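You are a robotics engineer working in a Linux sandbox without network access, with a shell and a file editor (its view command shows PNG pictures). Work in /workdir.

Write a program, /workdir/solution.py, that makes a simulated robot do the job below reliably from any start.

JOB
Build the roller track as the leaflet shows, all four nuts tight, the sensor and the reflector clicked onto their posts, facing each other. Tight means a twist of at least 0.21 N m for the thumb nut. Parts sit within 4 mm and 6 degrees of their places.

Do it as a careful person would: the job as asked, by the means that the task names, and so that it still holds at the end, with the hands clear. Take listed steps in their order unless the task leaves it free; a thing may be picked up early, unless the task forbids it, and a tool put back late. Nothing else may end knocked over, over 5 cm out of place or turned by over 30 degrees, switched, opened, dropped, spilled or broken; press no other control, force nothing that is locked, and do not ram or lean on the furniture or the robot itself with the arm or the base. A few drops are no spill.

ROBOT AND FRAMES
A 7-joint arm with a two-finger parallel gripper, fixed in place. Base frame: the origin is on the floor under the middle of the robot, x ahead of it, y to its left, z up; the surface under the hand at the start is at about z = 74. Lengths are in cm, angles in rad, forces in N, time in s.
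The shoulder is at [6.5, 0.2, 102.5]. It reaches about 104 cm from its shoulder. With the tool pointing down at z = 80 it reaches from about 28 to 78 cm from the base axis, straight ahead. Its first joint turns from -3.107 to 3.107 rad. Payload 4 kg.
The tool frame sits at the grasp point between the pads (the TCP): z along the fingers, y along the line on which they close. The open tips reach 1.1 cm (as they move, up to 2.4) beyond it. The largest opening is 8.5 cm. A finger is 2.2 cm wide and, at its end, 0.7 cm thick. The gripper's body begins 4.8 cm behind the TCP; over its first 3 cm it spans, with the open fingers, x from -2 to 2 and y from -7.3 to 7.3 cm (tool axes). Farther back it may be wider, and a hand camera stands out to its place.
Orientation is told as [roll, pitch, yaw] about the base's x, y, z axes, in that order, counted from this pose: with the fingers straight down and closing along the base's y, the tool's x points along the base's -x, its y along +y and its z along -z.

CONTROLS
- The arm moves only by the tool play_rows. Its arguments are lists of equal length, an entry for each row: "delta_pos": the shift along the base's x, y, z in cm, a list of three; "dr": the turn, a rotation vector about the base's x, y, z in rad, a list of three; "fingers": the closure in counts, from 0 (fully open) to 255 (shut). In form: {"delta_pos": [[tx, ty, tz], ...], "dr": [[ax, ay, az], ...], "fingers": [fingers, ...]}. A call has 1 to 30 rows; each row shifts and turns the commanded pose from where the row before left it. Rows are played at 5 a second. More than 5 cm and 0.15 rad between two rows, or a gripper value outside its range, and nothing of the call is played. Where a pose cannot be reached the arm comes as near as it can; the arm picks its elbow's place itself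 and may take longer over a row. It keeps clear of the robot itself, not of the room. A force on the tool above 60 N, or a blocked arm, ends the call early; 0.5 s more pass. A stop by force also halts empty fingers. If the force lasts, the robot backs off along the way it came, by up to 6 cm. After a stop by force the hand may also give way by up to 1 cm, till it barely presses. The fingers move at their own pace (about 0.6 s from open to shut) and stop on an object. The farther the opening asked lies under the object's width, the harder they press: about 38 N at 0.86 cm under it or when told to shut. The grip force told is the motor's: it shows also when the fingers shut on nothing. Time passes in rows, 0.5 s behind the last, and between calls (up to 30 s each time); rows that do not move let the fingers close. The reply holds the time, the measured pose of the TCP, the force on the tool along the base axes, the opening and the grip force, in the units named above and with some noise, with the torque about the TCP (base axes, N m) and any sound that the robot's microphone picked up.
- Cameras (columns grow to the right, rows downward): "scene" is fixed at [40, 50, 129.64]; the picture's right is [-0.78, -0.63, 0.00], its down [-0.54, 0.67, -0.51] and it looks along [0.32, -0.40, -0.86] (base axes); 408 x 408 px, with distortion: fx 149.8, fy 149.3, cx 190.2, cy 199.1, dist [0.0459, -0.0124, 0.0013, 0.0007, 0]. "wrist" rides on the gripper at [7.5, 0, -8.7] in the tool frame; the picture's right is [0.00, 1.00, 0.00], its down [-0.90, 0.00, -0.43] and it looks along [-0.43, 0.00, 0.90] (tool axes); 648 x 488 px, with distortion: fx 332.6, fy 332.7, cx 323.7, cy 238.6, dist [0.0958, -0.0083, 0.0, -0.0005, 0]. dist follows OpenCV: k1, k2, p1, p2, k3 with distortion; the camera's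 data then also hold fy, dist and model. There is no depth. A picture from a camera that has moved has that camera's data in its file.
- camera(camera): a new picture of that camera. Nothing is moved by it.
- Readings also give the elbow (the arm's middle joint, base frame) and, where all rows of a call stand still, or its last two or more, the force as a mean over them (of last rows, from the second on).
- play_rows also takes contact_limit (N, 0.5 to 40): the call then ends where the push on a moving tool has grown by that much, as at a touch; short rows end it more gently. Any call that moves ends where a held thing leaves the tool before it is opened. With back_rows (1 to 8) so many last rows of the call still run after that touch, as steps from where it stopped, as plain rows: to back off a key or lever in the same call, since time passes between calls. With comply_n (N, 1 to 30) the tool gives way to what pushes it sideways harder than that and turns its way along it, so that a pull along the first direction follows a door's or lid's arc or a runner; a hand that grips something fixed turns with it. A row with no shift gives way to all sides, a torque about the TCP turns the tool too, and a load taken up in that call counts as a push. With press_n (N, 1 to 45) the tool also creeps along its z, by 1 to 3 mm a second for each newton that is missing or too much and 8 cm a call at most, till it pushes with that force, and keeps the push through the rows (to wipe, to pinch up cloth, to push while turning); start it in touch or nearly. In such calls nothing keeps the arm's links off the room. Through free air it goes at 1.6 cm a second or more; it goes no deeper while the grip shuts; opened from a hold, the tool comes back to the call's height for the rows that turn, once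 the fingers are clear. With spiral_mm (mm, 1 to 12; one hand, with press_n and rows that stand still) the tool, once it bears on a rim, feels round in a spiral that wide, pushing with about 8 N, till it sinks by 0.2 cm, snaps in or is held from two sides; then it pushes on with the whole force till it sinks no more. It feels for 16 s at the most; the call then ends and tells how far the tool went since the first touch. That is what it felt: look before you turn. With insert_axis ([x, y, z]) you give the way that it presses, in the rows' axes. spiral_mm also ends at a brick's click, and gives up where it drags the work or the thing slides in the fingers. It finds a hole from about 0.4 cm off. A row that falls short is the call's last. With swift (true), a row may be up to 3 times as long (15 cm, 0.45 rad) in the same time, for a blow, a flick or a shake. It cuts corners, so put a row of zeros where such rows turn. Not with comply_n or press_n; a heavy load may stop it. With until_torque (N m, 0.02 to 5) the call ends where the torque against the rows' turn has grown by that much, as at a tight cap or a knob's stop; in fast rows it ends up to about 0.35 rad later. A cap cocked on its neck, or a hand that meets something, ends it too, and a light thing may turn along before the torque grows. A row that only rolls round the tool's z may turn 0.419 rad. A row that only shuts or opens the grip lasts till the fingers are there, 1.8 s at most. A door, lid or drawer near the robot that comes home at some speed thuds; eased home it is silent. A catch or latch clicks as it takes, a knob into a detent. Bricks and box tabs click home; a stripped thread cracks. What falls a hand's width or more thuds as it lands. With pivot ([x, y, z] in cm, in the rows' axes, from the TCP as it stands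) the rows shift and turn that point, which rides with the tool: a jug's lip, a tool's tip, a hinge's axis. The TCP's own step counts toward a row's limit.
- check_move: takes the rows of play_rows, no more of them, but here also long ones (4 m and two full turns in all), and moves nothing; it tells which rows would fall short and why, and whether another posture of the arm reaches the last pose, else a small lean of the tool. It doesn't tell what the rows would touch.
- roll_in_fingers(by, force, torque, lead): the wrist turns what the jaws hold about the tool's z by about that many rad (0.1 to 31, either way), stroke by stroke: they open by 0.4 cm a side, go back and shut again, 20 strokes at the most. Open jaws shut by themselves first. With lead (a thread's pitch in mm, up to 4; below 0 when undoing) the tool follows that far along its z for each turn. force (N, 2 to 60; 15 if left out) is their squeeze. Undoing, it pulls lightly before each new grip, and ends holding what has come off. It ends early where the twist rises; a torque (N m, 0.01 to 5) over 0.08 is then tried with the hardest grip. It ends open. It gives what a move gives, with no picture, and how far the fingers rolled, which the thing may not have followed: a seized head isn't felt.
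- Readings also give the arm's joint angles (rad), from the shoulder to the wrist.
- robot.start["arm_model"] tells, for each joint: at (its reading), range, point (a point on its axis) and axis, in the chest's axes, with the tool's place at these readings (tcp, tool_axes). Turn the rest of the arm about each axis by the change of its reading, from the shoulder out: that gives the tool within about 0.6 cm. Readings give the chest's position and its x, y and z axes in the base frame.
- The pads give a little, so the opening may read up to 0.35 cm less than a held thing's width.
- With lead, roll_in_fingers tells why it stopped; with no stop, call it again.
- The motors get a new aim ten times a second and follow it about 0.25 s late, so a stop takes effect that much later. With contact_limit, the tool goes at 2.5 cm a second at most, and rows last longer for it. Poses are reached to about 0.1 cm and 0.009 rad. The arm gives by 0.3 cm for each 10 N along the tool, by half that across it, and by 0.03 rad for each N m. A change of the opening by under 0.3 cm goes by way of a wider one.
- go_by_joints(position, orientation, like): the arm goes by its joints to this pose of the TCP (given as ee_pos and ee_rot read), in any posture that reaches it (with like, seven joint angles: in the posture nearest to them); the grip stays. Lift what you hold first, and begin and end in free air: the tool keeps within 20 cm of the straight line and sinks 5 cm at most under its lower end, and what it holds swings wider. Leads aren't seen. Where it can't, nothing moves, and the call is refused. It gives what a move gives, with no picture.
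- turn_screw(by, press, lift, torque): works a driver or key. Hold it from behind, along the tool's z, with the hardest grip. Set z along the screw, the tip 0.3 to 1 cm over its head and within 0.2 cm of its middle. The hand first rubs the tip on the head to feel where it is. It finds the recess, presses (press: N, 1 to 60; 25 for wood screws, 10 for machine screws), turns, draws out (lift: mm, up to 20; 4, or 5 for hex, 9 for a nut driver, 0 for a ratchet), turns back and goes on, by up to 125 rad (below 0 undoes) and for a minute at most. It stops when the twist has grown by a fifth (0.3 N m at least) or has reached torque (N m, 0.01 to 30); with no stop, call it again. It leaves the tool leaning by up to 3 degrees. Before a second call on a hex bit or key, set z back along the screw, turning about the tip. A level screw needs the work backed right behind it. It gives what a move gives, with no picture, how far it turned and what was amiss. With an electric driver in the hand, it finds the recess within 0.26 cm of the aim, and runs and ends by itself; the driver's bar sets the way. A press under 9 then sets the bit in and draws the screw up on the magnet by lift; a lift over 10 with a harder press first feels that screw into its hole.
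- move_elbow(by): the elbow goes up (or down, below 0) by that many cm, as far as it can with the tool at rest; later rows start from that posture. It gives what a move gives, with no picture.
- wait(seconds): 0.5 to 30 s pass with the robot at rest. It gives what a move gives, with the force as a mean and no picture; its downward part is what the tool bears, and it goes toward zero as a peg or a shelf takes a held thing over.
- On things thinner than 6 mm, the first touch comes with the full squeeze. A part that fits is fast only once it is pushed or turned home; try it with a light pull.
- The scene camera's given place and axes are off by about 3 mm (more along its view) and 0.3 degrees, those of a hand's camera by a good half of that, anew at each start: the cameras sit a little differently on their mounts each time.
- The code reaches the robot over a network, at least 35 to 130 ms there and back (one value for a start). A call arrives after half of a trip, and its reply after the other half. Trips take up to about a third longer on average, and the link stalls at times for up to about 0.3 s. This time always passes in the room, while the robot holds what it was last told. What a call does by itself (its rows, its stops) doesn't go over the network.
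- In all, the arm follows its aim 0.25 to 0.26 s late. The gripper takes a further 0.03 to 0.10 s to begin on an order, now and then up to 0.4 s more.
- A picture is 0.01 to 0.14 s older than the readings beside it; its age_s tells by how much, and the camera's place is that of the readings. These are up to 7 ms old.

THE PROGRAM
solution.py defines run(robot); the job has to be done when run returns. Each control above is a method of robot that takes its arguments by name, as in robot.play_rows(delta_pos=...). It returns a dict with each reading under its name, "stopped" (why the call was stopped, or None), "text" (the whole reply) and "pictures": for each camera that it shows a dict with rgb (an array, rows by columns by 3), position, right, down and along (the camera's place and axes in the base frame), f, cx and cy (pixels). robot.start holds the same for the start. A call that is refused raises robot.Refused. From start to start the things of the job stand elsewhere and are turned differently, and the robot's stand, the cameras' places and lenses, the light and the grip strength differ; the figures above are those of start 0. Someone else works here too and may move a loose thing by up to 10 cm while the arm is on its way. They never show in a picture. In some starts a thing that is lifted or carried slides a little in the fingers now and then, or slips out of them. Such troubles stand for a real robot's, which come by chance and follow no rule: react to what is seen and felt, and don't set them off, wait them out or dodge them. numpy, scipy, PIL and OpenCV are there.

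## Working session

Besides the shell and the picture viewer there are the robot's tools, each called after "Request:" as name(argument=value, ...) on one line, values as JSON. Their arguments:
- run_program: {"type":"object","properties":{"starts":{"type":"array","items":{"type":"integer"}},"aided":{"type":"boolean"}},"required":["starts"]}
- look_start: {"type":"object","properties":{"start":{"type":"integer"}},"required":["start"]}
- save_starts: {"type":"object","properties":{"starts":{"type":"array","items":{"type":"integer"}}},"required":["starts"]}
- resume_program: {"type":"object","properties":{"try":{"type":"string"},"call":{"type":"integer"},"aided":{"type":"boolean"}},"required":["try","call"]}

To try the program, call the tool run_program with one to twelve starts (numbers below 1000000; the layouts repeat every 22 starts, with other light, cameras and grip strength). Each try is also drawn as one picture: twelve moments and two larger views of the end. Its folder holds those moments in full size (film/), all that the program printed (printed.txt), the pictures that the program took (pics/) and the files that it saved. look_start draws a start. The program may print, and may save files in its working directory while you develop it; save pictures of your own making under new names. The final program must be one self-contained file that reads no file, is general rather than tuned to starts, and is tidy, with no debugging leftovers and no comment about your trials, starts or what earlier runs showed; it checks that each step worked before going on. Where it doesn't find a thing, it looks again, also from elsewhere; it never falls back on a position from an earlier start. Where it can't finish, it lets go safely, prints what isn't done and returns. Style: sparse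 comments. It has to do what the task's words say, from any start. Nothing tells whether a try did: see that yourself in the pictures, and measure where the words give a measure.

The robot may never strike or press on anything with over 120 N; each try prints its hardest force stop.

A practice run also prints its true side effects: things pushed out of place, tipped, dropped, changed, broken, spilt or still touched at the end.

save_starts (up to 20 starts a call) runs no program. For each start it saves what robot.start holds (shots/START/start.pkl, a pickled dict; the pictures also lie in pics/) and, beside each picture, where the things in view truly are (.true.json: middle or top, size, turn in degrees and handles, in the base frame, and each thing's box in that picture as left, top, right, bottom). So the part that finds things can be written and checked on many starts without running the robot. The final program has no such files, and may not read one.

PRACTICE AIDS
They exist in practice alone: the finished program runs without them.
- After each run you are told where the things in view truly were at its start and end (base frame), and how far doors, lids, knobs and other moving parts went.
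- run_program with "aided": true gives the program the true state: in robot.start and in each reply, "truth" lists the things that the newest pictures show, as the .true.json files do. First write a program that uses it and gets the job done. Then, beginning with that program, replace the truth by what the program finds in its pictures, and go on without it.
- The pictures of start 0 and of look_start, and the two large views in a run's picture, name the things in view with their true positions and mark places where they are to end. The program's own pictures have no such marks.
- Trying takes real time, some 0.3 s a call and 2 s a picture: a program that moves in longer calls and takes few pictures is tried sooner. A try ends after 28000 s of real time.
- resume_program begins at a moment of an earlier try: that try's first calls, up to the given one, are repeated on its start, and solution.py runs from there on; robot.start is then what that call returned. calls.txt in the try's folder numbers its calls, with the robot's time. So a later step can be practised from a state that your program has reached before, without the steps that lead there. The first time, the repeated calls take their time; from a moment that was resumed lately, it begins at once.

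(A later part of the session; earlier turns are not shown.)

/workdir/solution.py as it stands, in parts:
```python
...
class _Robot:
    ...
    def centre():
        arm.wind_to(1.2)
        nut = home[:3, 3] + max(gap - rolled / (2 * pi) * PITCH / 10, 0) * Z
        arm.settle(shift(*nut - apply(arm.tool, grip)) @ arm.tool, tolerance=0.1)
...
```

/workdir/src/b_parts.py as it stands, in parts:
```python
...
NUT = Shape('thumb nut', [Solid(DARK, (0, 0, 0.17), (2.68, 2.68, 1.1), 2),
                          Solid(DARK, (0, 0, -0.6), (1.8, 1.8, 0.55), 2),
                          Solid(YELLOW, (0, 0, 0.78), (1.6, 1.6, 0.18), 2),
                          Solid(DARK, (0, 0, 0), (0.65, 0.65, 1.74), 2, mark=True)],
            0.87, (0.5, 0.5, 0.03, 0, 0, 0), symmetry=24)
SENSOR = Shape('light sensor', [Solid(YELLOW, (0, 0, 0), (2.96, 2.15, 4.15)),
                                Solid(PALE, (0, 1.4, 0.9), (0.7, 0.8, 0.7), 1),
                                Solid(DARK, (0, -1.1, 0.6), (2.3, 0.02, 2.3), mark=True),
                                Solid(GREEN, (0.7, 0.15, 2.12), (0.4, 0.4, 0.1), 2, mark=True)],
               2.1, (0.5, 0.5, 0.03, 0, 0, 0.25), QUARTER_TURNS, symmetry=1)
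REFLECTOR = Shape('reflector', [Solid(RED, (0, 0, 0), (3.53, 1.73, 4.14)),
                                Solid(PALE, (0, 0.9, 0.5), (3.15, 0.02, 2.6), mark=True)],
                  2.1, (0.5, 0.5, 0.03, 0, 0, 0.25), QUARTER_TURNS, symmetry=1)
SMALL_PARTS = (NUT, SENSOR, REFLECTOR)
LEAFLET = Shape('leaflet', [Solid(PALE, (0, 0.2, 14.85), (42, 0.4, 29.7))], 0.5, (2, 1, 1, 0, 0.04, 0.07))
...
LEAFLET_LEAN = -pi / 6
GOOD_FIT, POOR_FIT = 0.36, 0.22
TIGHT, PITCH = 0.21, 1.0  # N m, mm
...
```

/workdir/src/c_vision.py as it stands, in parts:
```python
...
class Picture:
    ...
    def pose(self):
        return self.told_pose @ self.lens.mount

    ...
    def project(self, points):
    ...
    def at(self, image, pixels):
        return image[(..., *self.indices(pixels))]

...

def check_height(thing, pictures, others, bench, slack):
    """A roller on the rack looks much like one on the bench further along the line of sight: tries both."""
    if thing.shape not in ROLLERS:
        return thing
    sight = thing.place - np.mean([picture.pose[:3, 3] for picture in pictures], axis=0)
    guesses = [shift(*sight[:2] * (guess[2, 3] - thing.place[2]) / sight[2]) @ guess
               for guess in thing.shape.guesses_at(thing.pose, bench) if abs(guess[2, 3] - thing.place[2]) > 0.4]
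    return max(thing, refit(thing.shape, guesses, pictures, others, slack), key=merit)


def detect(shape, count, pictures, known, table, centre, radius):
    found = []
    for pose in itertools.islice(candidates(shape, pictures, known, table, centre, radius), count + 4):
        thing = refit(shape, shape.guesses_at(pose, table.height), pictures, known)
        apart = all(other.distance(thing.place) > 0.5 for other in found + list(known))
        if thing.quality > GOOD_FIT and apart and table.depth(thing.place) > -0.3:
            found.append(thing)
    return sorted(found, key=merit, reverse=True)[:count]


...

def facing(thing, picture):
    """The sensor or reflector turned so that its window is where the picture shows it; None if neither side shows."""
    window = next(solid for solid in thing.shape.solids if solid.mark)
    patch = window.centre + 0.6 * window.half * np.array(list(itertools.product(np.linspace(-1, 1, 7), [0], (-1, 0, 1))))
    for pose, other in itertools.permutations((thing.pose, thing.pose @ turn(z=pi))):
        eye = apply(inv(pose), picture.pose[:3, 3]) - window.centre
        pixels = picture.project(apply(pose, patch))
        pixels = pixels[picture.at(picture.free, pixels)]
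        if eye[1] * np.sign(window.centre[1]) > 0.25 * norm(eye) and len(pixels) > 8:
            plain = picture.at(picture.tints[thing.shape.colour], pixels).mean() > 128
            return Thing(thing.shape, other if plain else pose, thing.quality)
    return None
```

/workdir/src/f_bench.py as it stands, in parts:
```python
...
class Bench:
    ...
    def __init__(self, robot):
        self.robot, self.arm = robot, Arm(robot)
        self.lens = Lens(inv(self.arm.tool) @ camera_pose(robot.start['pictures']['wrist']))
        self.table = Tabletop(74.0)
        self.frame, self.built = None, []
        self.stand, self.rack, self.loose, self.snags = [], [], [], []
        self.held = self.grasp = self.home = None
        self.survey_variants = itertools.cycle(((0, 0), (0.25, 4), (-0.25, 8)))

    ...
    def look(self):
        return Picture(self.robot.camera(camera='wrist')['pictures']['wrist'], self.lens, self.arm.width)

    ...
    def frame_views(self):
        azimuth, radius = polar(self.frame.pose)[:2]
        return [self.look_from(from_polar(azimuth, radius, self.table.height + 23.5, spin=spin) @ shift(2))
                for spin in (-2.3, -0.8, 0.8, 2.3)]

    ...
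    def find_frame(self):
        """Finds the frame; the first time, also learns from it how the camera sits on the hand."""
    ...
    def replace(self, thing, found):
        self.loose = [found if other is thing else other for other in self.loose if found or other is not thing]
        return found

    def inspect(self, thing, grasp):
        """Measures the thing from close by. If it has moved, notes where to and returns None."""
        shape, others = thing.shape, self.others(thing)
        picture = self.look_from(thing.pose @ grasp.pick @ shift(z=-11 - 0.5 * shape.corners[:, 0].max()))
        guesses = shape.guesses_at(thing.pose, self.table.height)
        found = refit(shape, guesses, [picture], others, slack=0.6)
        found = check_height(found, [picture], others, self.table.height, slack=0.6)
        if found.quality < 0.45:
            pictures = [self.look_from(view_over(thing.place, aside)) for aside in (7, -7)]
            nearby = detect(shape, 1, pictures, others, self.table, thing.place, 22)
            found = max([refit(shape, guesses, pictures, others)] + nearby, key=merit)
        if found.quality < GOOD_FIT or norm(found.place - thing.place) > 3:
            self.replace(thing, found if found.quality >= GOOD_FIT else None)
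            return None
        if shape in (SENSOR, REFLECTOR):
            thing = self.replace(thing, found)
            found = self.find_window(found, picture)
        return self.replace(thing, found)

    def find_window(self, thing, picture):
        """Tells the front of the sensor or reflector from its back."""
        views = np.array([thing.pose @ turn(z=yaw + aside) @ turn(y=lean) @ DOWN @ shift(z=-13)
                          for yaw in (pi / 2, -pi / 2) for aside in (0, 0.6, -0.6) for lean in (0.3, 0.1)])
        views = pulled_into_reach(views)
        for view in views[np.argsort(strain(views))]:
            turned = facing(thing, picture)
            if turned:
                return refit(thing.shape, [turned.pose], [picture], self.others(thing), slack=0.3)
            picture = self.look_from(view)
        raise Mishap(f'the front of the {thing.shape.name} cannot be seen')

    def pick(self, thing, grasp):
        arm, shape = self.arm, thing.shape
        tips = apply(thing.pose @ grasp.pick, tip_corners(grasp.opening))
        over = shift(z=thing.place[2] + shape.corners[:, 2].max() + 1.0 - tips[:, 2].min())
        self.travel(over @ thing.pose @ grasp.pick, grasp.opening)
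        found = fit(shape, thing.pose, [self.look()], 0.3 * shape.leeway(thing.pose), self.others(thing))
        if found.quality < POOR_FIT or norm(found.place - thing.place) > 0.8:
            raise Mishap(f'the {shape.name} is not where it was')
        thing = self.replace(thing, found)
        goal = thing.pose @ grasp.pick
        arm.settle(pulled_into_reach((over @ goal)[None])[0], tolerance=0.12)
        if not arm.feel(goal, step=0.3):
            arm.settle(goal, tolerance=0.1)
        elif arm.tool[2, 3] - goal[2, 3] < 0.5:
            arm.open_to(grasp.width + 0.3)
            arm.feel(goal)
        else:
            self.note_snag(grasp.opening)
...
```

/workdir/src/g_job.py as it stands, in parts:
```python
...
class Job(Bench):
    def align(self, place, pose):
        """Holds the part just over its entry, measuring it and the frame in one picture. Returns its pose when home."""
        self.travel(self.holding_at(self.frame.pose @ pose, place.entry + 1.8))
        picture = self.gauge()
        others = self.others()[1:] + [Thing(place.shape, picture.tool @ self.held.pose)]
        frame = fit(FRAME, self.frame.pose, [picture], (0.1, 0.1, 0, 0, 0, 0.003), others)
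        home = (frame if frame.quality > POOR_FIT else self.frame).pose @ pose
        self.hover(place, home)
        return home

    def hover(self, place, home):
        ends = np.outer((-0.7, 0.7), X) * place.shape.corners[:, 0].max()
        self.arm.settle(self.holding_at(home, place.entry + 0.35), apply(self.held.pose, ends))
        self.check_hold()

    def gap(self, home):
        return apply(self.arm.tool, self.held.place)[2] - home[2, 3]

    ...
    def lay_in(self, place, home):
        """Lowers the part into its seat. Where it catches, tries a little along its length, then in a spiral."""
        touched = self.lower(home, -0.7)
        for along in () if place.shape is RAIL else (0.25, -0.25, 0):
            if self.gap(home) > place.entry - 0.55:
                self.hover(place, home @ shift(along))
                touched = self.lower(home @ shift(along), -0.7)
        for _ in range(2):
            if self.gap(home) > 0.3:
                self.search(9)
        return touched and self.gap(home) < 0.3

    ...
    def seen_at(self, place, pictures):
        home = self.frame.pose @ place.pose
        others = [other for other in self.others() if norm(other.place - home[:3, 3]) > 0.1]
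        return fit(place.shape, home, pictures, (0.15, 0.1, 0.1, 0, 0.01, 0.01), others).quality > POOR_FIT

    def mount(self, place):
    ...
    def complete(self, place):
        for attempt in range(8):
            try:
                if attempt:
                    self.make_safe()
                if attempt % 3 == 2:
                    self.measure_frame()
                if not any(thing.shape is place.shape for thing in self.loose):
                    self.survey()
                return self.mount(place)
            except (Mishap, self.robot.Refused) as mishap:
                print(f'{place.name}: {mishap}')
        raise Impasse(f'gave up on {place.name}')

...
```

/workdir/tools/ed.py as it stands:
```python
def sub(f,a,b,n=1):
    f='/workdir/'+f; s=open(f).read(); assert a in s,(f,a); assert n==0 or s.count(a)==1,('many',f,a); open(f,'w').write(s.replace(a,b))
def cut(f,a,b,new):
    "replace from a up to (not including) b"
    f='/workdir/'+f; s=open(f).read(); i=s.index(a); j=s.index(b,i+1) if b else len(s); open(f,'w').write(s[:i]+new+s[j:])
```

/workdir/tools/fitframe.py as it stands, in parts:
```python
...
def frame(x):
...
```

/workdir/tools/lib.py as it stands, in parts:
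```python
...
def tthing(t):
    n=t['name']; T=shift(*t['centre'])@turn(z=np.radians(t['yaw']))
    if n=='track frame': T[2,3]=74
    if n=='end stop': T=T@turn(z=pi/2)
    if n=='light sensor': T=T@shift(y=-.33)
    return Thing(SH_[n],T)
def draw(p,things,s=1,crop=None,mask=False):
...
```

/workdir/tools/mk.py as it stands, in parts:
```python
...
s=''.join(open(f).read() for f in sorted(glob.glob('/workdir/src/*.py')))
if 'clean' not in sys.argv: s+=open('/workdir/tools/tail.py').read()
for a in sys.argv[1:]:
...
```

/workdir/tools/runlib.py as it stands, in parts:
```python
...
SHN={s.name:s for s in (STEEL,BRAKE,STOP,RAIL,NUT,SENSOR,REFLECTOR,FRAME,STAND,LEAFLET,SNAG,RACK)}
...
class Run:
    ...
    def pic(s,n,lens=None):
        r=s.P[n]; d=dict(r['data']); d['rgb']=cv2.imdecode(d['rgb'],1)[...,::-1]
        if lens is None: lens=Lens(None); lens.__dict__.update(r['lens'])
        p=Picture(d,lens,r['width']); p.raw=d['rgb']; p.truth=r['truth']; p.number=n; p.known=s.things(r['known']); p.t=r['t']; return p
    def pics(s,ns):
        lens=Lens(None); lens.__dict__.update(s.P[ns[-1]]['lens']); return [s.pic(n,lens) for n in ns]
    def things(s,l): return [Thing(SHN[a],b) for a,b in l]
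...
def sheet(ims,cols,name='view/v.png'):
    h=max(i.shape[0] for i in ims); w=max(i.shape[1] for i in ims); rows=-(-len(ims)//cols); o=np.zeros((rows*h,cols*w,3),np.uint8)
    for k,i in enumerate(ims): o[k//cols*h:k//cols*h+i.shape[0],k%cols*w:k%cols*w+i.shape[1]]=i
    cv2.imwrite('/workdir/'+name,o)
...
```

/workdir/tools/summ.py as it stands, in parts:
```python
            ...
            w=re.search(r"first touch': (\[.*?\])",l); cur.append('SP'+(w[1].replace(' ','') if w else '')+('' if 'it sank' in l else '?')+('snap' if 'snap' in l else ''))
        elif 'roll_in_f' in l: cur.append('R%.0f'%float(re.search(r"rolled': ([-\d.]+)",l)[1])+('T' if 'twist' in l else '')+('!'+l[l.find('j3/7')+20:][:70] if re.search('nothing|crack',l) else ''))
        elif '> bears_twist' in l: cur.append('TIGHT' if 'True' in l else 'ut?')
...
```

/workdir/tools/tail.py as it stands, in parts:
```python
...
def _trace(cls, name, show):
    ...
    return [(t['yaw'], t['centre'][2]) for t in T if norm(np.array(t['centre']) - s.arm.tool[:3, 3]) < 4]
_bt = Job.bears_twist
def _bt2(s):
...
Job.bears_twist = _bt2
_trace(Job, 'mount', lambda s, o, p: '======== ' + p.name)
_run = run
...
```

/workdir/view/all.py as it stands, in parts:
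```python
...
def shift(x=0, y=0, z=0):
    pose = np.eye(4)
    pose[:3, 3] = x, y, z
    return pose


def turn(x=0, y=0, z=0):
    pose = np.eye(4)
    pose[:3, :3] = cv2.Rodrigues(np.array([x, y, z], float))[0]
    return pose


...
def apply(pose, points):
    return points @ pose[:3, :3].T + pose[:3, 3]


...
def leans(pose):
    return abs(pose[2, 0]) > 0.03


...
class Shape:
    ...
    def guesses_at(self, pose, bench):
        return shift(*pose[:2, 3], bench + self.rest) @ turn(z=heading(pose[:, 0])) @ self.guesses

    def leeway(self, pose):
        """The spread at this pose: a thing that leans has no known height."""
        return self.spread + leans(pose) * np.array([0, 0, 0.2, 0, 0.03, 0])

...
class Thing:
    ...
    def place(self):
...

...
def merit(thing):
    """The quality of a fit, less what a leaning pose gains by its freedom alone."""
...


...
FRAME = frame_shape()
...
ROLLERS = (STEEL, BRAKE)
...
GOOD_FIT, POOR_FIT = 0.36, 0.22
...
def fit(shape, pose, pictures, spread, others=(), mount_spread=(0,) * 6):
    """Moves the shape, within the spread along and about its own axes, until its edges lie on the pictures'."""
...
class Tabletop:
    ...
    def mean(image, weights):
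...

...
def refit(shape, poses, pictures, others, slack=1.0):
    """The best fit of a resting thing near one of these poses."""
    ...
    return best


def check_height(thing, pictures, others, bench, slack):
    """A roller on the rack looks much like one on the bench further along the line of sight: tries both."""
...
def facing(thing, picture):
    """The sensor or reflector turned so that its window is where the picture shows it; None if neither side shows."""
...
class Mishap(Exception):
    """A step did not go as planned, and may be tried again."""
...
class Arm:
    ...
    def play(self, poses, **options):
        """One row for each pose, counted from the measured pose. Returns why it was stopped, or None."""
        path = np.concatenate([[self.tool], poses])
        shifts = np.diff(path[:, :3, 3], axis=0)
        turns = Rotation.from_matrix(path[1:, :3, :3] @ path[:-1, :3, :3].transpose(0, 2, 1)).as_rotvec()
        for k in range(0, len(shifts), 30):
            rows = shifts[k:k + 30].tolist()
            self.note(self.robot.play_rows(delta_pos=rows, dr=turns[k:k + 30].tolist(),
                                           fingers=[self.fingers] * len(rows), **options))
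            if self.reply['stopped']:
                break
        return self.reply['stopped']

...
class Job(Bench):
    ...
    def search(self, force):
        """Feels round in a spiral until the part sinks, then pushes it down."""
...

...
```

```bash
cd /workdir/tools; cat > /tmp/q.py <<'E'
import sys; sys.path.insert(0,'/workdir/tools')
from runlib import *
ims=[]
for run,n in (('017_start13',35),('017_start4',37),('017_start0',29),('017_start13',36)):
    R=Run(run); p=R.pic(n); c=p.tool[:3,3]+15*p.tool[:3,2]
    k=min([t for t in p.known if t.shape in ROLLERS],key=lambda t:norm(t.place-c)); others=[o for o in p.known if o is not k]
    t=min([tthing(t) for t in p.truth if t['name']==k.shape.name],key=lambda t:norm(t.place-k.place))
    f0=refit(k.shape,k.shape.guesses_at(k.pose,74),[p],others,.6); f=check_height(f0,[p],others,74,.6); ft=fit(k.shape,t.pose,[p],.1*np.array(k.shape.spread),others)
    print(run,n,'prior',(k.place-t.place).round(2),'f0 %.2f'%f0.quality,(f0.place-t.place).round(2),'f %.2f'%f.quality,(f.place-t.place).round(2),'true %.2f'%ft.quality,(ft.place-t.place).round(2))
    ims+= [draw(p,[f0],1.6,crop=30),draw(p,[ft],1.6,crop=30)]
sheet(ims,8)
E
OMP_NUM_THREADS=1 python /tmp/q.py
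```

```text
017_start13 35 prior [-0.11  0.03  0.05] f0 0.58 [-0.36 -0.55  1.2 ] f 0.58 [-0.36 -0.55  1.2 ] true 0.60 [ 0.1  -0.05  0.  ]
017_start4 37 prior [0.03 0.11 0.06] f0 0.47 [0.33 0.09 1.2 ] f 0.47 [0.33 0.09 1.2 ] true 0.44 [0.01 0.01 0.  ]
017_start0 29 prior [ 0.16  0.06 -0.06] f0 0.83 [-0.03  0.13 -0.07] f 0.83 [-0.03  0.13 -0.07] true 0.64 [-0.03  0.04 -0.  ]
017_start13 36 prior [-0.36 -0.55  1.2 ] f0 0.58 [-0.09 -0.14  0.05] f 0.58 [-0.09 -0.14  0.05] true 0.59 [-0.08 -0.07 -0.  ]
```

View /workdir/view/v.png

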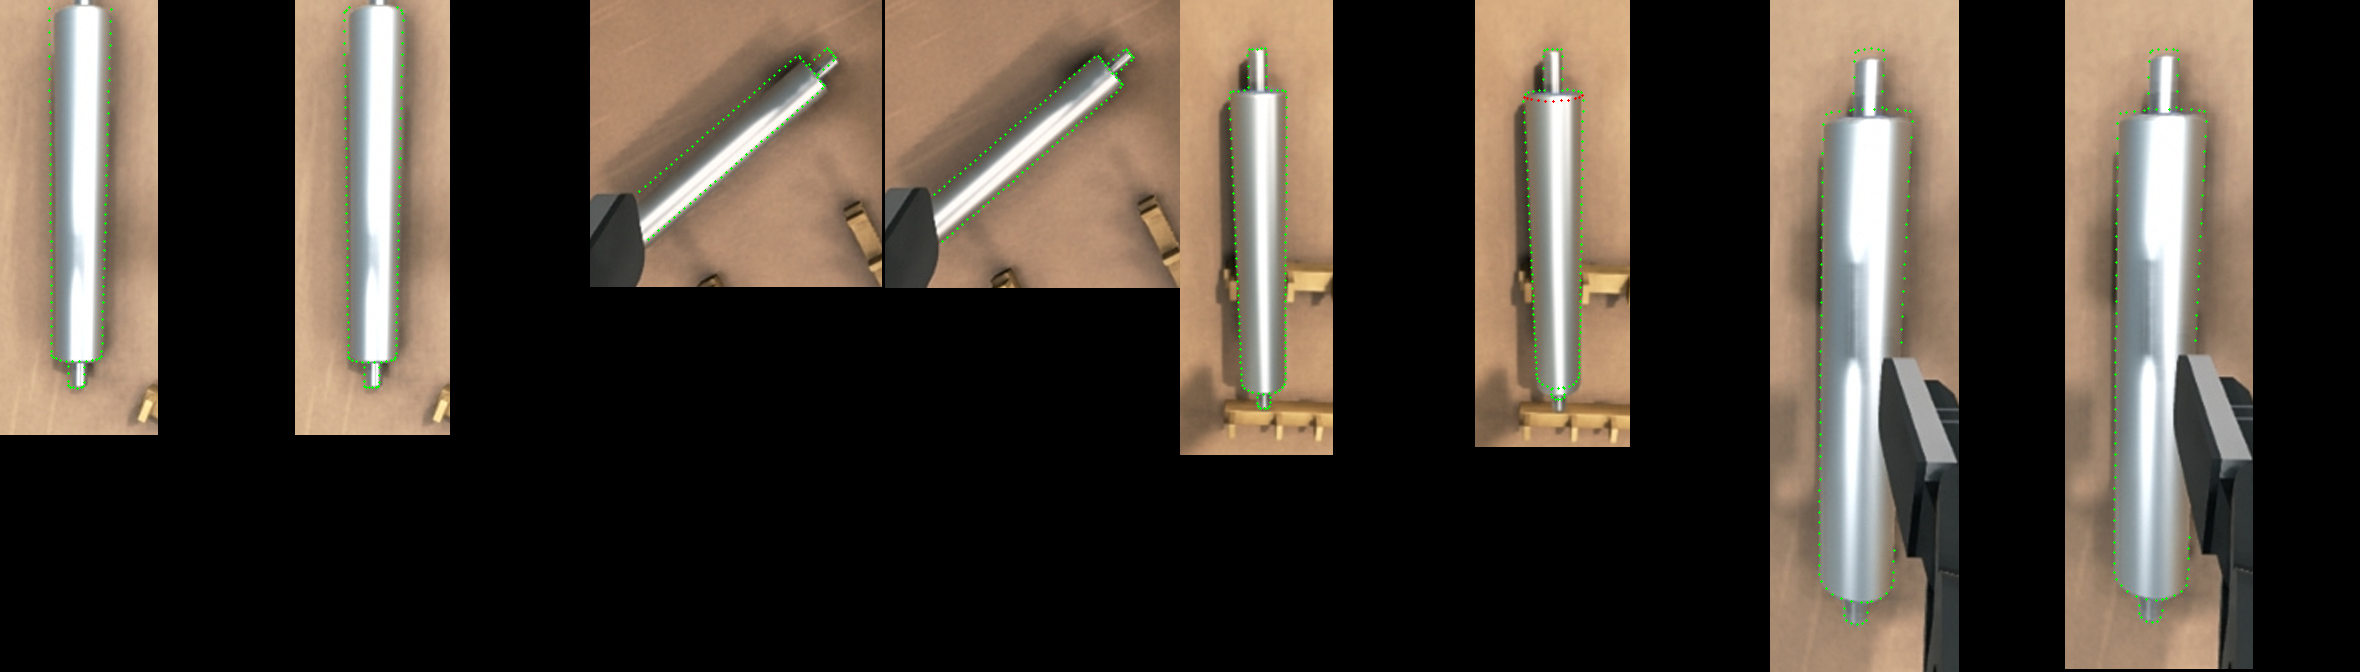

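```bash
cd /workdir/tools; python - <<'E'
from ed import *
cut('src/c_vision.py',"def check_height(","def detect(shape, count,",'''def check_height(roller, picture, others, bench):
    """A roller on the rack looks much like one on the bench further along the line of sight: tries both."""
    sight = roller.place - picture.pose[:3, 3]
    guesses = [shift(*sight[:2] * (guess[2, 3] - roller.place[2]) / sight[2]) @ guess
               for guess in roller.shape.guesses_at(roller.pose, bench)]
    other = refit(roller.shape, guesses, [picture], others, slack=0.6)
    return other if merit(other) > merit(roller) + 0.08 else roller


''')
sub('src/f_bench.py',"""        found = refit(shape, guesses, [picture], others, slack=0.6)
        found = check_height(found, [picture], others, self.table.height, slack=0.6)
""","""        found = refit(shape, [thing.pose] if shape in ROLLERS else guesses, [picture], others, slack=0.6)
        if shape in ROLLERS:
            found = check_height(found, picture, others, self.table.height)
""")
sub('src/f_bench.py',"""        found = fit(shape, thing.pose, [self.look()], 0.3 * shape.leeway(thing.pose), self.others(thing))
        if found.quality < POOR_FIT or norm(found.place - thing.place) > 0.8:
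            raise Mishap(f'the {shape.name} is not where it was')
        thing = self.replace(thing, found)
""","""        picture, others = self.look(), self.others(thing)
        found = fit(shape, thing.pose, [picture], 0.3 * shape.leeway(thing.pose), others)
        if shape in ROLLERS and found.quality < 0.5:
            found = check_height(found, picture, others, self.table.height)
        if found.quality > POOR_FIT:
            self.replace(thing, found)
        if found.quality <= POOR_FIT or norm(found.place - thing.place) > 0.8:
            raise Mishap(f'the {shape.name} is not where it was')
        thing = found
""")
E
cat > t_height.py <<'E'
# inspect + pick pictures of rollers, from the run's own prior (W: from a wrong height)
from runlib import *
import re
from multiprocessing import Pool
def one(name):
    R=Run(name); out=[]; n=0
    for l in open(R.dir+'/log.txt'):
        m=re.search(r'  pic (\d+)$',l)
        if m: n=int(m[1])
        m=re.search(r'(?:> inspect|fit pick) (\w+ roller) .*?q ?[\d.]+ (\[.*?\])',l)
        if not m: continue
        p=R.pic(n); sh=SHN[m[1]]; c=np.array(eval(m[2])); T=[tthing(t) for t in p.truth if t['name']==sh.name]
        if not T: continue
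        t=min(T,key=lambda t:norm(t.place-c)); k=min([o for o in p.known if o.shape is sh],key=lambda o:norm(o.place-c))
        if norm(t.place-k.place)>2.5: continue
        others=[o for o in p.known if o is not k]; pose=k.pose
        if 'W' in sys.argv:
            dz=1.15 if t.place[2]<75.8 else -1.15; ray=t.place-p.pose[:3,3]; pose=shift(*ray*dz/ray[2])@t.pose
        f0=refit(sh,[pose],[p],others,.6 if 'inspect' in l else .3); f=check_height(f0,p,others,74)
        out.append('ip'['pick' in l]+'%.0f'%(100*f0.quality)+('>%.0f'%(100*f.quality))*(f is not f0)+'L'*int(leans(f.pose))+('(%d:%s)'%(n,(f.place-t.place).round(1)) if norm(f.place-t.place)>.4 else ''))
    return name[4:]+' '+' '.join(out)
if __name__=='__main__':
    names=[os.path.basename(d) for a in sys.argv[1].split(',') for d in sorted(glob.glob('/workdir/runs/'+a))]
    with Pool(2) as p:
        for r in p.imap(one,names): print(r,flush=True)
E
OMP_NUM_THREADS=1 python t_height.py "017*,015_start3,015_start19"; OMP_NUM_THREADS=1 python t_height.py "017*,015_start3,015_start19" W | sed -E 's/ [ip][0-9]+>[0-9]+L?( |$)/ . /g; s/ [ip][0-9]+>[0-9]+L?( |$)/ . /g'
```

```text
start0 i80 p67 i80 p65 i82 p75 i86 p72 i82L p69L i88 p71 i71 p52
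start10 i73 p72 i71 p74 i76 p78 i77 p66 i85 p77 i58 p66
start11 i74 p74 i78 p71 i70 p77 i67 p69 i77 p57 i66 i63 i63 i64 i66 i66 i70
start12 i83 p67 i75 p72 i74 p77 i81 p72 i84 p87 i71 p54
start13 i79 p81 i67 p71 i81 p72 i70 p69 i86 p73 i56 p29>58 i69 i68 i67 i65 i70 i65 i65
start14 i72>80 p70 i78 p70 i83 p78 i81 p74 i82 p77 i79 p71
start15 i73 p62 i77 p76 i84 p79 i83 p71 i88 p79 i91 p62
start16 i72>82 p59 i86 p73 i78 p72 i90 p82 i87 p85 i81 p73
start17 i79 p76 i74 p78 i61 p70 i63 p66 i86 p81 i78 p74
start2 i70 p69 i85 p73 i74 p73 i82 p67 i86 p76 i66 p59
start4 i71 p68 i73 p74 i69 p73 i63 p58 i79 p81 i47(37:[0.4 0.1 0.1]) p54 i51 i50 p68
start7 i63 p63 i80 p72 i63 p64L i66L p62L i83 p64 i50 p55
start3 i84 p68 i75 p65 i82 p79 i81 p76 i85 p81 i71 p63 i61 p55L
start19 i67 p78 i67 p77 i66 p79 i46 p33>74 i55 p51 i80 p82 i64L i65(43:[ 0.1  0.  -0.5]) p48>70 i59(45:[-0.2 -0.3 -0.5]) p39>91 i52 p42
start0 . . . . . . . . . . . . . . 
start10 i65(17:[ 0.4  0.5 -1.1]) . i63(21:[-0.1  0.  -1.1]) . i72(25:[-0.  -0.  -1.1]) . . . . . . . 
start11 i71(15:[-0.  -0.1 -1.1]) . . . i68(23:[ 0.  -0.  -1.1]) . i60(27:[-0.1  0.5 -1.1]) . . . . . . . . . . 
start12 . . . . . . . . . . . . 
start13 . . . . . . . . . . i57(35:[-0.3 -0.5  1.1]) . . . . . . . . 
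start14 i73(15:[ 0.   0.1 -1.1]) . . . . . . . . . . . 
start15 . . . . . . . . . . . . 
start16 . . . . . . . . . . . . 
start17 . . . . . . . . . . . . 
start2 . . . . . . . . . . . . 
start4 . . i67(19:[ 0.   0.1 -1.1]) . . . . . . . i48(37:[0.3 0.1 1.2]) . . . . 
start7 . . . . . . i53(27:[-0.1  0.1 -1.1]) . . . . . 
start3 . . . . . . . . . . . . . . 
start19 . . i62(19:[-0.1  0.7 -1.1]) . i62(23:[-0.   0.1 -1.1]) . i48(28:[-0.   0.1 -1.1]) . . . . . . . . . . . . 
```

```bash
cd /workdir/tools; python - <<'E'
from ed import *
sub('src/f_bench.py',"if shape in ROLLERS and found.quality < 0.5:","if shape in ROLLERS:")
E
cd ..; n=$(grep -n "======== roller 6" runs/017_start15/log.txt | cut -d: -f1); m=$(grep -n "======== end stop" runs/017_start15/log.txt | cut -d: -f1); sed -n "$((n+8)),${m}p" runs/017_start15/log.txt | sed -E 's/ j3\/7 \S+ \S+//; s/play_rows //' | cut -c1-330; python tools/summ.py "017*" | grep "end stop"
```

```text
  351.2    .145 [-0.01, -0.03, 0.21, 1]  [32.04, -3.8, 80.0] F [0.1, 0.1, 0.6] Mz -0.04 w 3.26  
  352.2    .146 [0.0, 0.0, 0.0, 1]  [32.03, -3.8, 80.0] F [-0.3, -0.6, 0.9] Mz 0.01 w 1.81  
  353.3    .147 [0.0, 0.0, 3.0, 3]  [32.11, -3.78, 82.98] F [0.3, 0.0, -1.2] Mz -0.04 w 1.81  
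  353.3 > pick cost 0.1 opening 3.2 hold [-0.05, -0.0, 3.25] [26.36, 79.98, -0.0, 0.0, -1.25]
  358.0    .148 [25.17, -0.73, 4.17, 20]  [57.24, -4.51, 87.3] F [0.5, 0.0, -1.2] Mz 0.04 w 1.81  
  358.0   pic 41
  358.0   fit gauge end stop pic [41] q 0.78 [57.1, -4.52, 84.43] moved [-0.03, -0.0, 0.37] [-0.002, 0.009, 0.003] err [-0.1, -0.02, 0.43] yaw 99.0 tilt 1
  358.0   fit align frame pic [41] q 0.43 [55.01, 9.79, 74.0] moved [-0.08, 0.1, 0.0] [0.0, 0.0, 0.001] err [0.01, 0.09, 0.0] yaw -81.0 tilt 0
  359.2    .150 [0.14, 0.1, -1.97, 1]  [57.41, -4.36, 85.31] F [0.7, -2.0, -0.1] Mz -0.13 w 1.81  
  360.4    .151 [-0.03, -0.05, -3.43, 18] {'contact_limit': 4} [57.34, -4.44, 85.22] F [-0.4, -2.0, -0.3] Mz -0.11 w 1.81 stopped in row 3: TOUCH 
  361.2    .152 [-0.2, -0.01, 0.11, 1]  [57.2, -4.35, 85.34] F [0.9, -0.6, -2.1] Mz 0.05 w 1.81  
  361.9    .153 [-0.06, -0.1, -0.01, 1]  [57.17, -4.38, 85.38] F [2.4, 0.5, -0.9] Mz 0.01 w 1.81  
  362.7    .154 [-0.02, -0.04, -0.03, 1]  [57.16, -4.39, 85.38] F [2.7, 1.9, -1.5] Mz -0.02 w 1.81  
  363.5    .155 [-0.01, -0.03, -0.03, 1]  [57.22, -4.43, 85.36] F [2.6, 0.8, -1.6] Mz -0.03 w 1.81  
  364.2    .156 [-0.04, -0.01, -0.02, 1]  [57.21, -4.46, 85.38] F [3.8, 0.2, -1.4] Mz 0.01 w 1.81  
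  365.0    .157 [-0.03, 0.0, -0.02, 1]  [57.2, -4.39, 85.38] F [4.3, 0.5, -1.0] Mz -0.03 w 1.81  
  365.8    .158 [-0.03, -0.02, -0.02, 1]  [57.2, -4.4, 85.37] F [4.4, 0.9, -0.6] Mz 0.04 w 1.81  
  366.5    .159 [-0.03, -0.02, -0.02, 1]  [57.2, -4.45, 85.38] F [6.3, 2.1, 0.1] Mz 0.06 w 1.81  
  368.3    .160 [-0.06, 0.0, -3.5, 18] {'contact_limit': 4} [57.19, -4.51, 84.63] F [2.4, 0.0, -2.0] Mz 0.05 w 1.81 stopped in row 6: TOUCH 
  369.2    .161 [0.44, 0.14, 0.7, 1]  [57.43, -4.49, 85.34] F [0.1, 0.1, -1.0] Mz 0.03 w 1.81  
  370.0    .162 [0.2, 0.12, -0.01, 1]  [57.61, -4.41, 85.28] F [0.7, 0.8, -0.1] Mz 0.01 w 1.81  
  373.2    .163 [0.02, 0.04, -3.4, 18] {'contact_limit': 4} [57.56, -4.4, 83.18] F [0.2, -1.8, -2.5] Mz 0.15 w 1.81 stopped in row 13: TOUCH 
  390.4    .164 [0.0, 0.0, 0.0, 1] {'press_n': 9, 'spiral_mm': 3, 'insert_axis': [0, 0, -1]} [57.35, -4.54, 82.96] F [1.5, 0.7, 5.8] Mz 0.93 w 1.92  {'the tool went since the first touch': [-0.24, -0.15, -0.06]}
  407.1    .165 [0.0, 0.0, 0.0, 1] {'press_n': 9, 'spiral_mm': 3, 'insert_axis': [0, 0, -1]} [57.48, -4.55, 82.92] F [-6.6, 3.4, 7.3] Mz 0.54 w 2.05  {'the tool went since the first touch': [0.11, -0.01, -0.03]}
  407.1 > lay_in False gap 0.34 
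  409.2    .166 [-0.19, 0.04, 3.86, 7]  [57.43, -4.91, 86.22] F [0.9, 0.0, -1.9] Mz -0.01 w 1.82  
  409.2   pic 42
  409.2   fit gauge end stop pic [42] q 0.86 [57.21, -4.96, 83.24] moved [0.07, -0.0, -0.11] [0.005, -0.014, -0.011] err [-0.09, 0.04, 0.24] yaw 96.0 tilt 1
  409.2   fit align frame pic [42] q 0.38 [54.92, 9.82, 74.0] moved [-0.13, 0.03, 0.0] [0.0, 0.0, 0.001] err [-0.08, 0.12, 0.0] yaw -81.0 tilt 0
  410.2    .168 [-0.09, 0.53, -0.78, 1]  [57.27, -4.33, 85.46] F [0.7, 0.7, -0.8] Mz 0.01 w 1.82  
  411.1    .169 [0.07, -0.05, -0.02, 1]  [57.4, -4.48, 85.46] F [-0.1, -1.2, -1.9] Mz 0.03 w 1.82  
  411.9    .170 [-0.03, 0.06, -0.01, 1]  [57.32, -4.4, 85.46] F [-0.2, 0.9, -1.7] Mz 0.0 w 1.82  
  415.4    .171 [0.02, 0.02, -3.47, 18] {'contact_limit': 4} [57.34, -4.44, 83.03] F [-0.5, -1.0, -1.5] Mz -0.11 w 1.82 stopped in row 15: TOUCH 
  426.2    .172 [0.0, 0.0, 0.0, 1] {'press_n': 9, 'spiral_mm': 3, 'insert_axis': [0, 0, -1]} [57.24, -4.46, 82.9] F [0.6, -0.6, -0.2] Mz 0.07 w 1.82 stopped in row 1: it sank and bears again, or is held from two sides; the commanded pose is now the measured one {'the tool went since the first touch': [-0.17, -0.03, -0.02]}
  426.2 > lay_in True gap 0.21 
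  427.2    .173 [0.0, 0.0, 0.0, 1]  [57.24, -4.43, 82.9] F [-0.4, -0.4, 1.3] Mz -0.03 w 2.53  
  428.7    .174 [0.0, 0.0, 4.0, 5]  [57.33, -4.4, 86.93] F [0.3, -0.4, -0.3] Mz 0.02 w 2.55  
  431.1    .175 [-0.09, -0.04, 8.0, 7]  [57.21, -4.51, 94.89] F [-0.1, -0.2, -0.2] Mz -0.04 w 8.49  
  431.1   pic 43
  431.1   fit check_frame frame pic [43] q 0.67 [54.93, 9.66, 74.0] moved [0.04, 0.0, 0.0] [0.0, 0.0, -0.0] err [-0.07, -0.04, 0.0] yaw -81.0 tilt 0
  431.1   fit check_frame frame pic [43] q 0.67 [54.93, 9.65, 74.0] moved [0.05, 0.01, 0.0] [0.0, 0.0, -0.0] err [-0.07, -0.05, 0.0] yaw -81.0 tilt 0
  431.1   fit seen_at end stop pic [43] q 0.96 [57.1, -4.5, 79.72] moved [-0.13, 0.04, 0.02] [0.0, 0.001, -0.0] err [-0.0, -0.0, 0.02] yaw 99.0 tilt 0
  431.1 > mount ======== end stop
  398 end stop  i.98 p.93 c0.1 g.94 a.51 t ok 0.19 f.69 f.69 s.96
  360 end stop  i.96 p.93 c0.0 g.78 a.60 t ok 0.11 f.67 f.67 s.98
  376 end stop  i.88 p.89 c0.1 g.98 a.44 t ok 0.15 f.59 f.60 s.00
  352 end stop  i.92 p.92 c0.1 g.84 a.52 t ok 0.09 f.68 f.68 s.00
  431 end stop  i.92 p.97 c0.1 g.78(m0.4) a.43 t t t SP[-0.24,-0.15,-0.06]? SP[0.11,-0.01,-0.03]? False 0.34 g.86 a.38 t SP[-0.17,-0.03,-0.02] ok 0.21 f.67 f.67 s.96
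  359 end stop  i.75 p.82 c0.1 g.94 a.47 t ok 0.29 f.71 f.71 s.00
  399 end stop  i.97 p.95 c0.0 g.89 a.51 t ok 0.06 f.67 f.67 s.97
  356 end stop  i.93 p.96 c0.1 g.97 a.51 t ok -0.05 f.70 f.70 s.00
  424 end stop  i.98 p.92 c0.1 g.93 a.49 t ok 0.23 f.69 f.68 s.00
  370 end stop  i.90 p.86 c0.1 g.77 a.53 t SP[-0.14,0.12,-0.1]? ok 0.19 f.66 f.66 s.98
```

```bash
cd /workdir; python - <<'E'
import re,glob,numpy as np
from collections import defaultdict
E=defaultdict(list)
for f in sorted(glob.glob('runs/017_start*/log.txt')):
    for l in open(f):
        m=re.search(r'fit gauge (.*?) pic \[(\d+)\] q (\S+) \[.*?\] moved (\[.*?\]) (\[.*?\]) err (\[.*?\]) yaw \S+ tilt (\d+)',l)
        if m:
            mv,rot,err=map(lambda s:np.array(eval(s)),m.group(4,5,6)); E[m[1]].append(err)
            if abs(mv).max()>.3 or abs(err).max()>.28 or abs(rot).max()>.04: print(f[14:16],m[1][-6:],m[2],'q',m[3],'mv',m[4],m[5],'err',m[6],'tilt',m[7])
for k,v in E.items(): print(k,len(v),np.mean(v,0).round(2),np.std(v,0).round(2))
E
```

```text
12 sensor 73 q 0.71 mv [0.01, 0.14, -0.29] [-0.001, 0.002, -0.001] err [-0.2, -0.05, -0.34] tilt 0
13 roller 17 q 0.78 mv [-0.34, 0.03, 0.1] [-0.0, -0.006, 0.001] err [0.21, -0.04, 0.06] tilt 1
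14 mb nut 65 q 0.51 mv [-0.0, -0.07, -0.24] [0.006, 0.002, -0.0] err [-0.14, -0.05, -0.3] tilt 1
15 d stop 41 q 0.78 mv [-0.03, -0.0, 0.37] [-0.002, 0.009, 0.003] err [-0.1, -0.02, 0.43] tilt 1
15 e rail 46 q 0.79 mv [-0.08, -0.01, -0.37] [0.0, 0.044, -0.001] err [-0.08, -0.03, -0.01] tilt 3
15 mb nut 58 q 0.52 mv [-0.0, -0.0, -0.13] [-0.002, 0.017, -0.0] err [-0.33, -0.07, -0.23] tilt 0
16 roller 17 q 0.69 mv [0.03, 0.05, 0.29] [-0.0, 0.051, -0.007] err [-0.01, -0.08, 0.33] tilt 0
16 d stop 41 q 0.94 mv [-0.13, -0.03, 0.24] [-0.002, 0.001, 0.0] err [-0.06, -0.05, 0.29] tilt 1
17 roller 29 q 0.89 mv [0.05, -0.03, -0.32] [0.0, 0.007, -0.0] err [-0.03, 0.02, -0.02] tilt 0
4/ sensor 93 q 0.69 mv [0.01, 0.22, -0.29] [0.014, 0.0, 0.0] err [-0.12, 0.03, -0.35] tilt 1
7/ roller 29 q 0.64 mv [0.09, -0.04, -0.01] [0.0, -0.046, 0.001] err [-0.07, -0.13, 0.04] tilt 2
steel roller 59 [-0.01 -0.01 -0.03] [0.08 0.06 0.08]
brake roller 11 [-0.03 -0.03 -0.04] [0.06 0.04 0.04]
end stop 11 [-0.02 -0.01  0.11] [0.06 0.03 0.16]
guide rail 20 [-0.02 -0.03 -0.01] [0.04 0.06 0.04]
thumb nut 46 [-0.1  -0.03 -0.08] [0.08 0.07 0.08]
reflector 11 [-0.03 -0.01  0.01] [0.08 0.05 0.06]
light sensor 12 [-0.09 -0.02 -0.11] [0.09 0.05 0.15]
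```

```bash
cd /workdir/tools; cat > /tmp/q.py <<'E'
import sys; sys.path.insert(0,'/workdir/tools')
from runlib import *
from collections import defaultdict
rng=np.random.default_rng(0); Q=defaultdict(list); W=defaultdict(list)
for d in sorted(glob.glob('/workdir/runs/017_start*')):
    R=Run(os.path.basename(d))
    for f in R.F:
        if f['shape']=='frame' and f['who'] in('align','measure_frame'):
            P=R.pics(f['pics']); O=R.things(f['others']); key=f['who']+(' '+O[-1].shape.name if f['who']=='align' else '')
            Q[key].append(fit(FRAME,f['pose'],P,f['spread'],O).quality)
            r=rng.uniform(2,10); a=rng.uniform(0,6.3); M=f['pose']@shift(r*np.cos(a),r*np.sin(a))@turn(z=rng.uniform(-.2,.2))@inv(f['pose'])
            O2=[Thing(o.shape,M@o.pose) if abs(apply(inv(f['pose']),o.place)[:2]).max()<15 and 4<o.place[2]-74 and (k<len(O)-1 or f['who']!='align') else o for k,o in enumerate(O)]
            W[key].append(fit(FRAME,M@f['pose'],P,f['spread'],O2).quality)
for k in Q: print(k,len(Q[k]),'true',np.percentile(Q[k],[0,10,50]).round(2),'moved',np.percentile(W[k],[50,90,100]).round(2))
E
OMP_NUM_THREADS=1 python /tmp/q.py
```

```text
align steel roller 58 true [0.26 0.35 0.48] moved [0.04 0.09 0.2 ]
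align brake roller 11 true [0.38 0.38 0.52] moved [0.03 0.07 0.12]
align end stop 11 true [0.39 0.43 0.5 ] moved [0.05 0.07 0.09]
align guide rail 20 true [0.21 0.39 0.47] moved [0.05 0.08 0.11]
align thumb nut 40 true [0.26 0.32 0.39] moved [0.03 0.08 0.13]
align reflector 10 true [0.27 0.27 0.37] moved [0.04 0.05 0.08]
align light sensor 10 true [0.35 0.37 0.39] moved [0.04 0.06 0.08]
measure_frame 14 true [0.28 0.32 0.39] moved [0.06 0.1  0.12]
```

```bash
cd /workdir/tools; python - <<'E'
from ed import *
sub('src/b_parts.py',"GOOD_FIT, POOR_FIT = 0.36, 0.22","GOOD_FIT, POOR_FIT, NO_FIT = 0.36, 0.22, 0.15")
sub('src/g_job.py',"""        home = (frame if frame.quality > POOR_FIT else self.frame).pose @ pose
""","""        if frame.quality < NO_FIT:
            self.frame_in_doubt = True
            raise Mishap('the frame is not where it was')
        home = (frame if frame.quality > POOR_FIT else self.frame).pose @ pose
""")
sub('src/g_job.py',"place.entry + 0.35","place.entry + 0.6")
sub('src/g_job.py',"            if self.gap(home) > 0.3:\n","            if self.gap(home) > 0.5:\n")
sub('src/g_job.py',"return touched and self.gap(home) < 0.3","return touched and self.gap(home) < 0.5")
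sub('src/g_job.py',"if attempt % 3 == 2:","if self.frame_in_doubt or attempt % 3 == 2:")
sub('src/f_bench.py',"        self.frame, self.built = None, []\n","        self.frame, self.frame_in_doubt, self.built = None, False, []\n")
sub('src/f_bench.py',"""        if found.quality > POOR_FIT:
            self.frame = found
        else:
            self.find_frame()
        return pictures
""","""        if found.quality > NO_FIT:
            self.frame = found
        else:
            self.find_frame()
            pictures = self.frame_views()
        self.frame_in_doubt = False
        return pictures
""")
cut('tools/tail.py',"_bt = Job.bears_twist","_trace(Job, 'mount'","")
sub('tools/summ.py',"""('T' if 'twist' in l else '')""","""('T' if 'twist' in l else '')""")
E
cat > /tmp/q.py <<'E'
import sys; sys.path.insert(0,'/workdir/tools')
from runlib import *
for d in sorted(glob.glob('/workdir/runs/017_start*')):
    R=Run(os.path.basename(d)); F=[f for f in R.F if f['who']=='seen_at' and len(f['pics'])==4 and f['shape'] in('light sensor','reflector')]; o=''
    for f in F:
        P=R.pics(f['pics']); t=Thing(SHN[f['shape']],f['pose']); o+=' '+f['shape'][-6:]+' '
        for p in P:
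            r=facing(t,p); o+='-' if r is None else 'Y' if r.pose[:3,0]@t.pose[:3,0]>0 else 'N'
    F=[f for f in R.F if f['who']=='gauge' and f['shape'] in('light sensor','reflector')]
    for f in F:
        p=R.pic(f['pics'][0]); t=Thing(SHN[f['shape']],f['found']); r=facing(t,p); o+=' g'+('-' if r is None else 'Y' if r.pose[:3,0]@t.pose[:3,0]>0 else 'N')
    print(d[-7:],o)
E
OMP_NUM_THREADS=1 python /tmp/q.py
```

```text
_start0  lector -YY- sensor Y--Y g- gY gY
start10  lector -YYY sensor YY-Y gY gY
start11 
start12  lector YY-Y sensor -YYY gY gY
start13 
start14  lector YYY- sensor Y-YY gY gY
start15  lector -YY- sensor Y--Y gY gY
start16  lector -YY- sensor Y--Y gY gY
start17  lector YYY- sensor --YY gY gY
_start2  lector -YY- sensor Y--Y gY g- gY
_start4  lector Y--- sensor -YY- gY g- gY
_start7  lector YYY- sensor Y-YY gY gY
```

```bash
cd /workdir/tools; python - <<'E'
from ed import *
cut('src/c_vision.py',"def facing(thing, picture):",None,'''def facing(thing, picture):
    """1 if the window of the sensor or reflector is where its pose puts it, -1 if opposite, 0 if neither side shows."""
    window = next(solid for solid in thing.shape.solids if solid.mark)
    patch = window.centre + 0.6 * window.half * list(itertools.product(np.linspace(-1, 1, 7), [0], (-1, 0, 1)))
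    for side, pose in ((1, thing.pose), (-1, thing.pose @ turn(z=pi))):
        eye = apply(inv(pose), picture.pose[:3, 3]) - window.centre
        pixels = picture.project(apply(pose, patch))
        pixels = pixels[picture.at(picture.free, pixels)]
        if eye[1] * np.sign(window.centre[1]) > 0.25 * norm(eye) and len(pixels) > 8:
            plain = picture.at(picture.tints[thing.shape.colour], pixels).mean() > 128
            return -side if plain else side
    return 0


''')
sub('src/f_bench.py',"""            turned = facing(thing, picture)
            if turned:
                return refit(thing.shape, [turned.pose], [picture], self.others(thing), slack=0.3)
""","""            side = facing(thing, picture)
            if side:
                pose = thing.pose @ turn(z=pi * (side < 0))
                return refit(thing.shape, [pose], [picture], self.others(thing), slack=0.3)
""")
sub('src/f_bench.py',"if shape in (SENSOR, REFLECTOR):","if shape in OPTICS:")
sub('src/b_parts.py',"SMALL_PARTS = (NUT, SENSOR, REFLECTOR)","OPTICS = (SENSOR, REFLECTOR)\nSMALL_PARTS = (NUT, *OPTICS)")
sub('src/g_job.py',"""        return fit(place.shape, home, pictures, (0.15, 0.1, 0.1, 0, 0.01, 0.01), others).quality > POOR_FIT
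""","""        found = fit(place.shape, home, pictures, (0.15, 0.1, 0.1, 0, 0.01, 0.01), others)
        if place.shape in OPTICS and sum(facing(found, picture) for picture in pictures) < 0:
            return False
        return found.quality > POOR_FIT
""")
sub('tools/summ.py',"""r'!|PUT|False|ut\\?|Error|t t|i\\.00|F\\.'""","""r'!|False|Error|t t|i\\.00|F\\.|(R\\d+T? ){6}'""")
E
cd ..; python tools/mk.py; OMP_NUM_THREADS=1 python tools/t_plan.py "[3,13,18,20]" | tail -4
```

```text
1459 lines
3 11s  ro0.4 ro0.7 ro0.7 ro0.8 ro0.4 [rol r85 6.7] st0.1 ra1.7 ra6.5 nu0.0 nu0.0 [nut r85 3.5] [nut r76 1.3] [ref r72 0.3] se0.1
13 10s  ro0.4 ro0.7 ro0.7 ro1.0 ro0.4 [rol r88 9.1] st0.1 ra10.0 ra5.3 nu1.1 nu0.4 nu0.0 [nut r80 2.3] re0.1 se1.0
18 12s  ro0.3 ro0.6 ro0.6 ro0.3 ro0.3 ro1.6 st0.1 ra1.3 ra1.3 nu0.0 nu0.0 [nut r76 1.2] [nut r78 1.7] re0.1 se1.1
20 12s  ro0.4 ro0.7 ro0.4 ro1.4 ro0.3 ro1.7 st0.0 ra1.3 ra3.1 nu0.0 nu0.0 nu0.0 [nut r84 3.1] re2.4 se0.0
```

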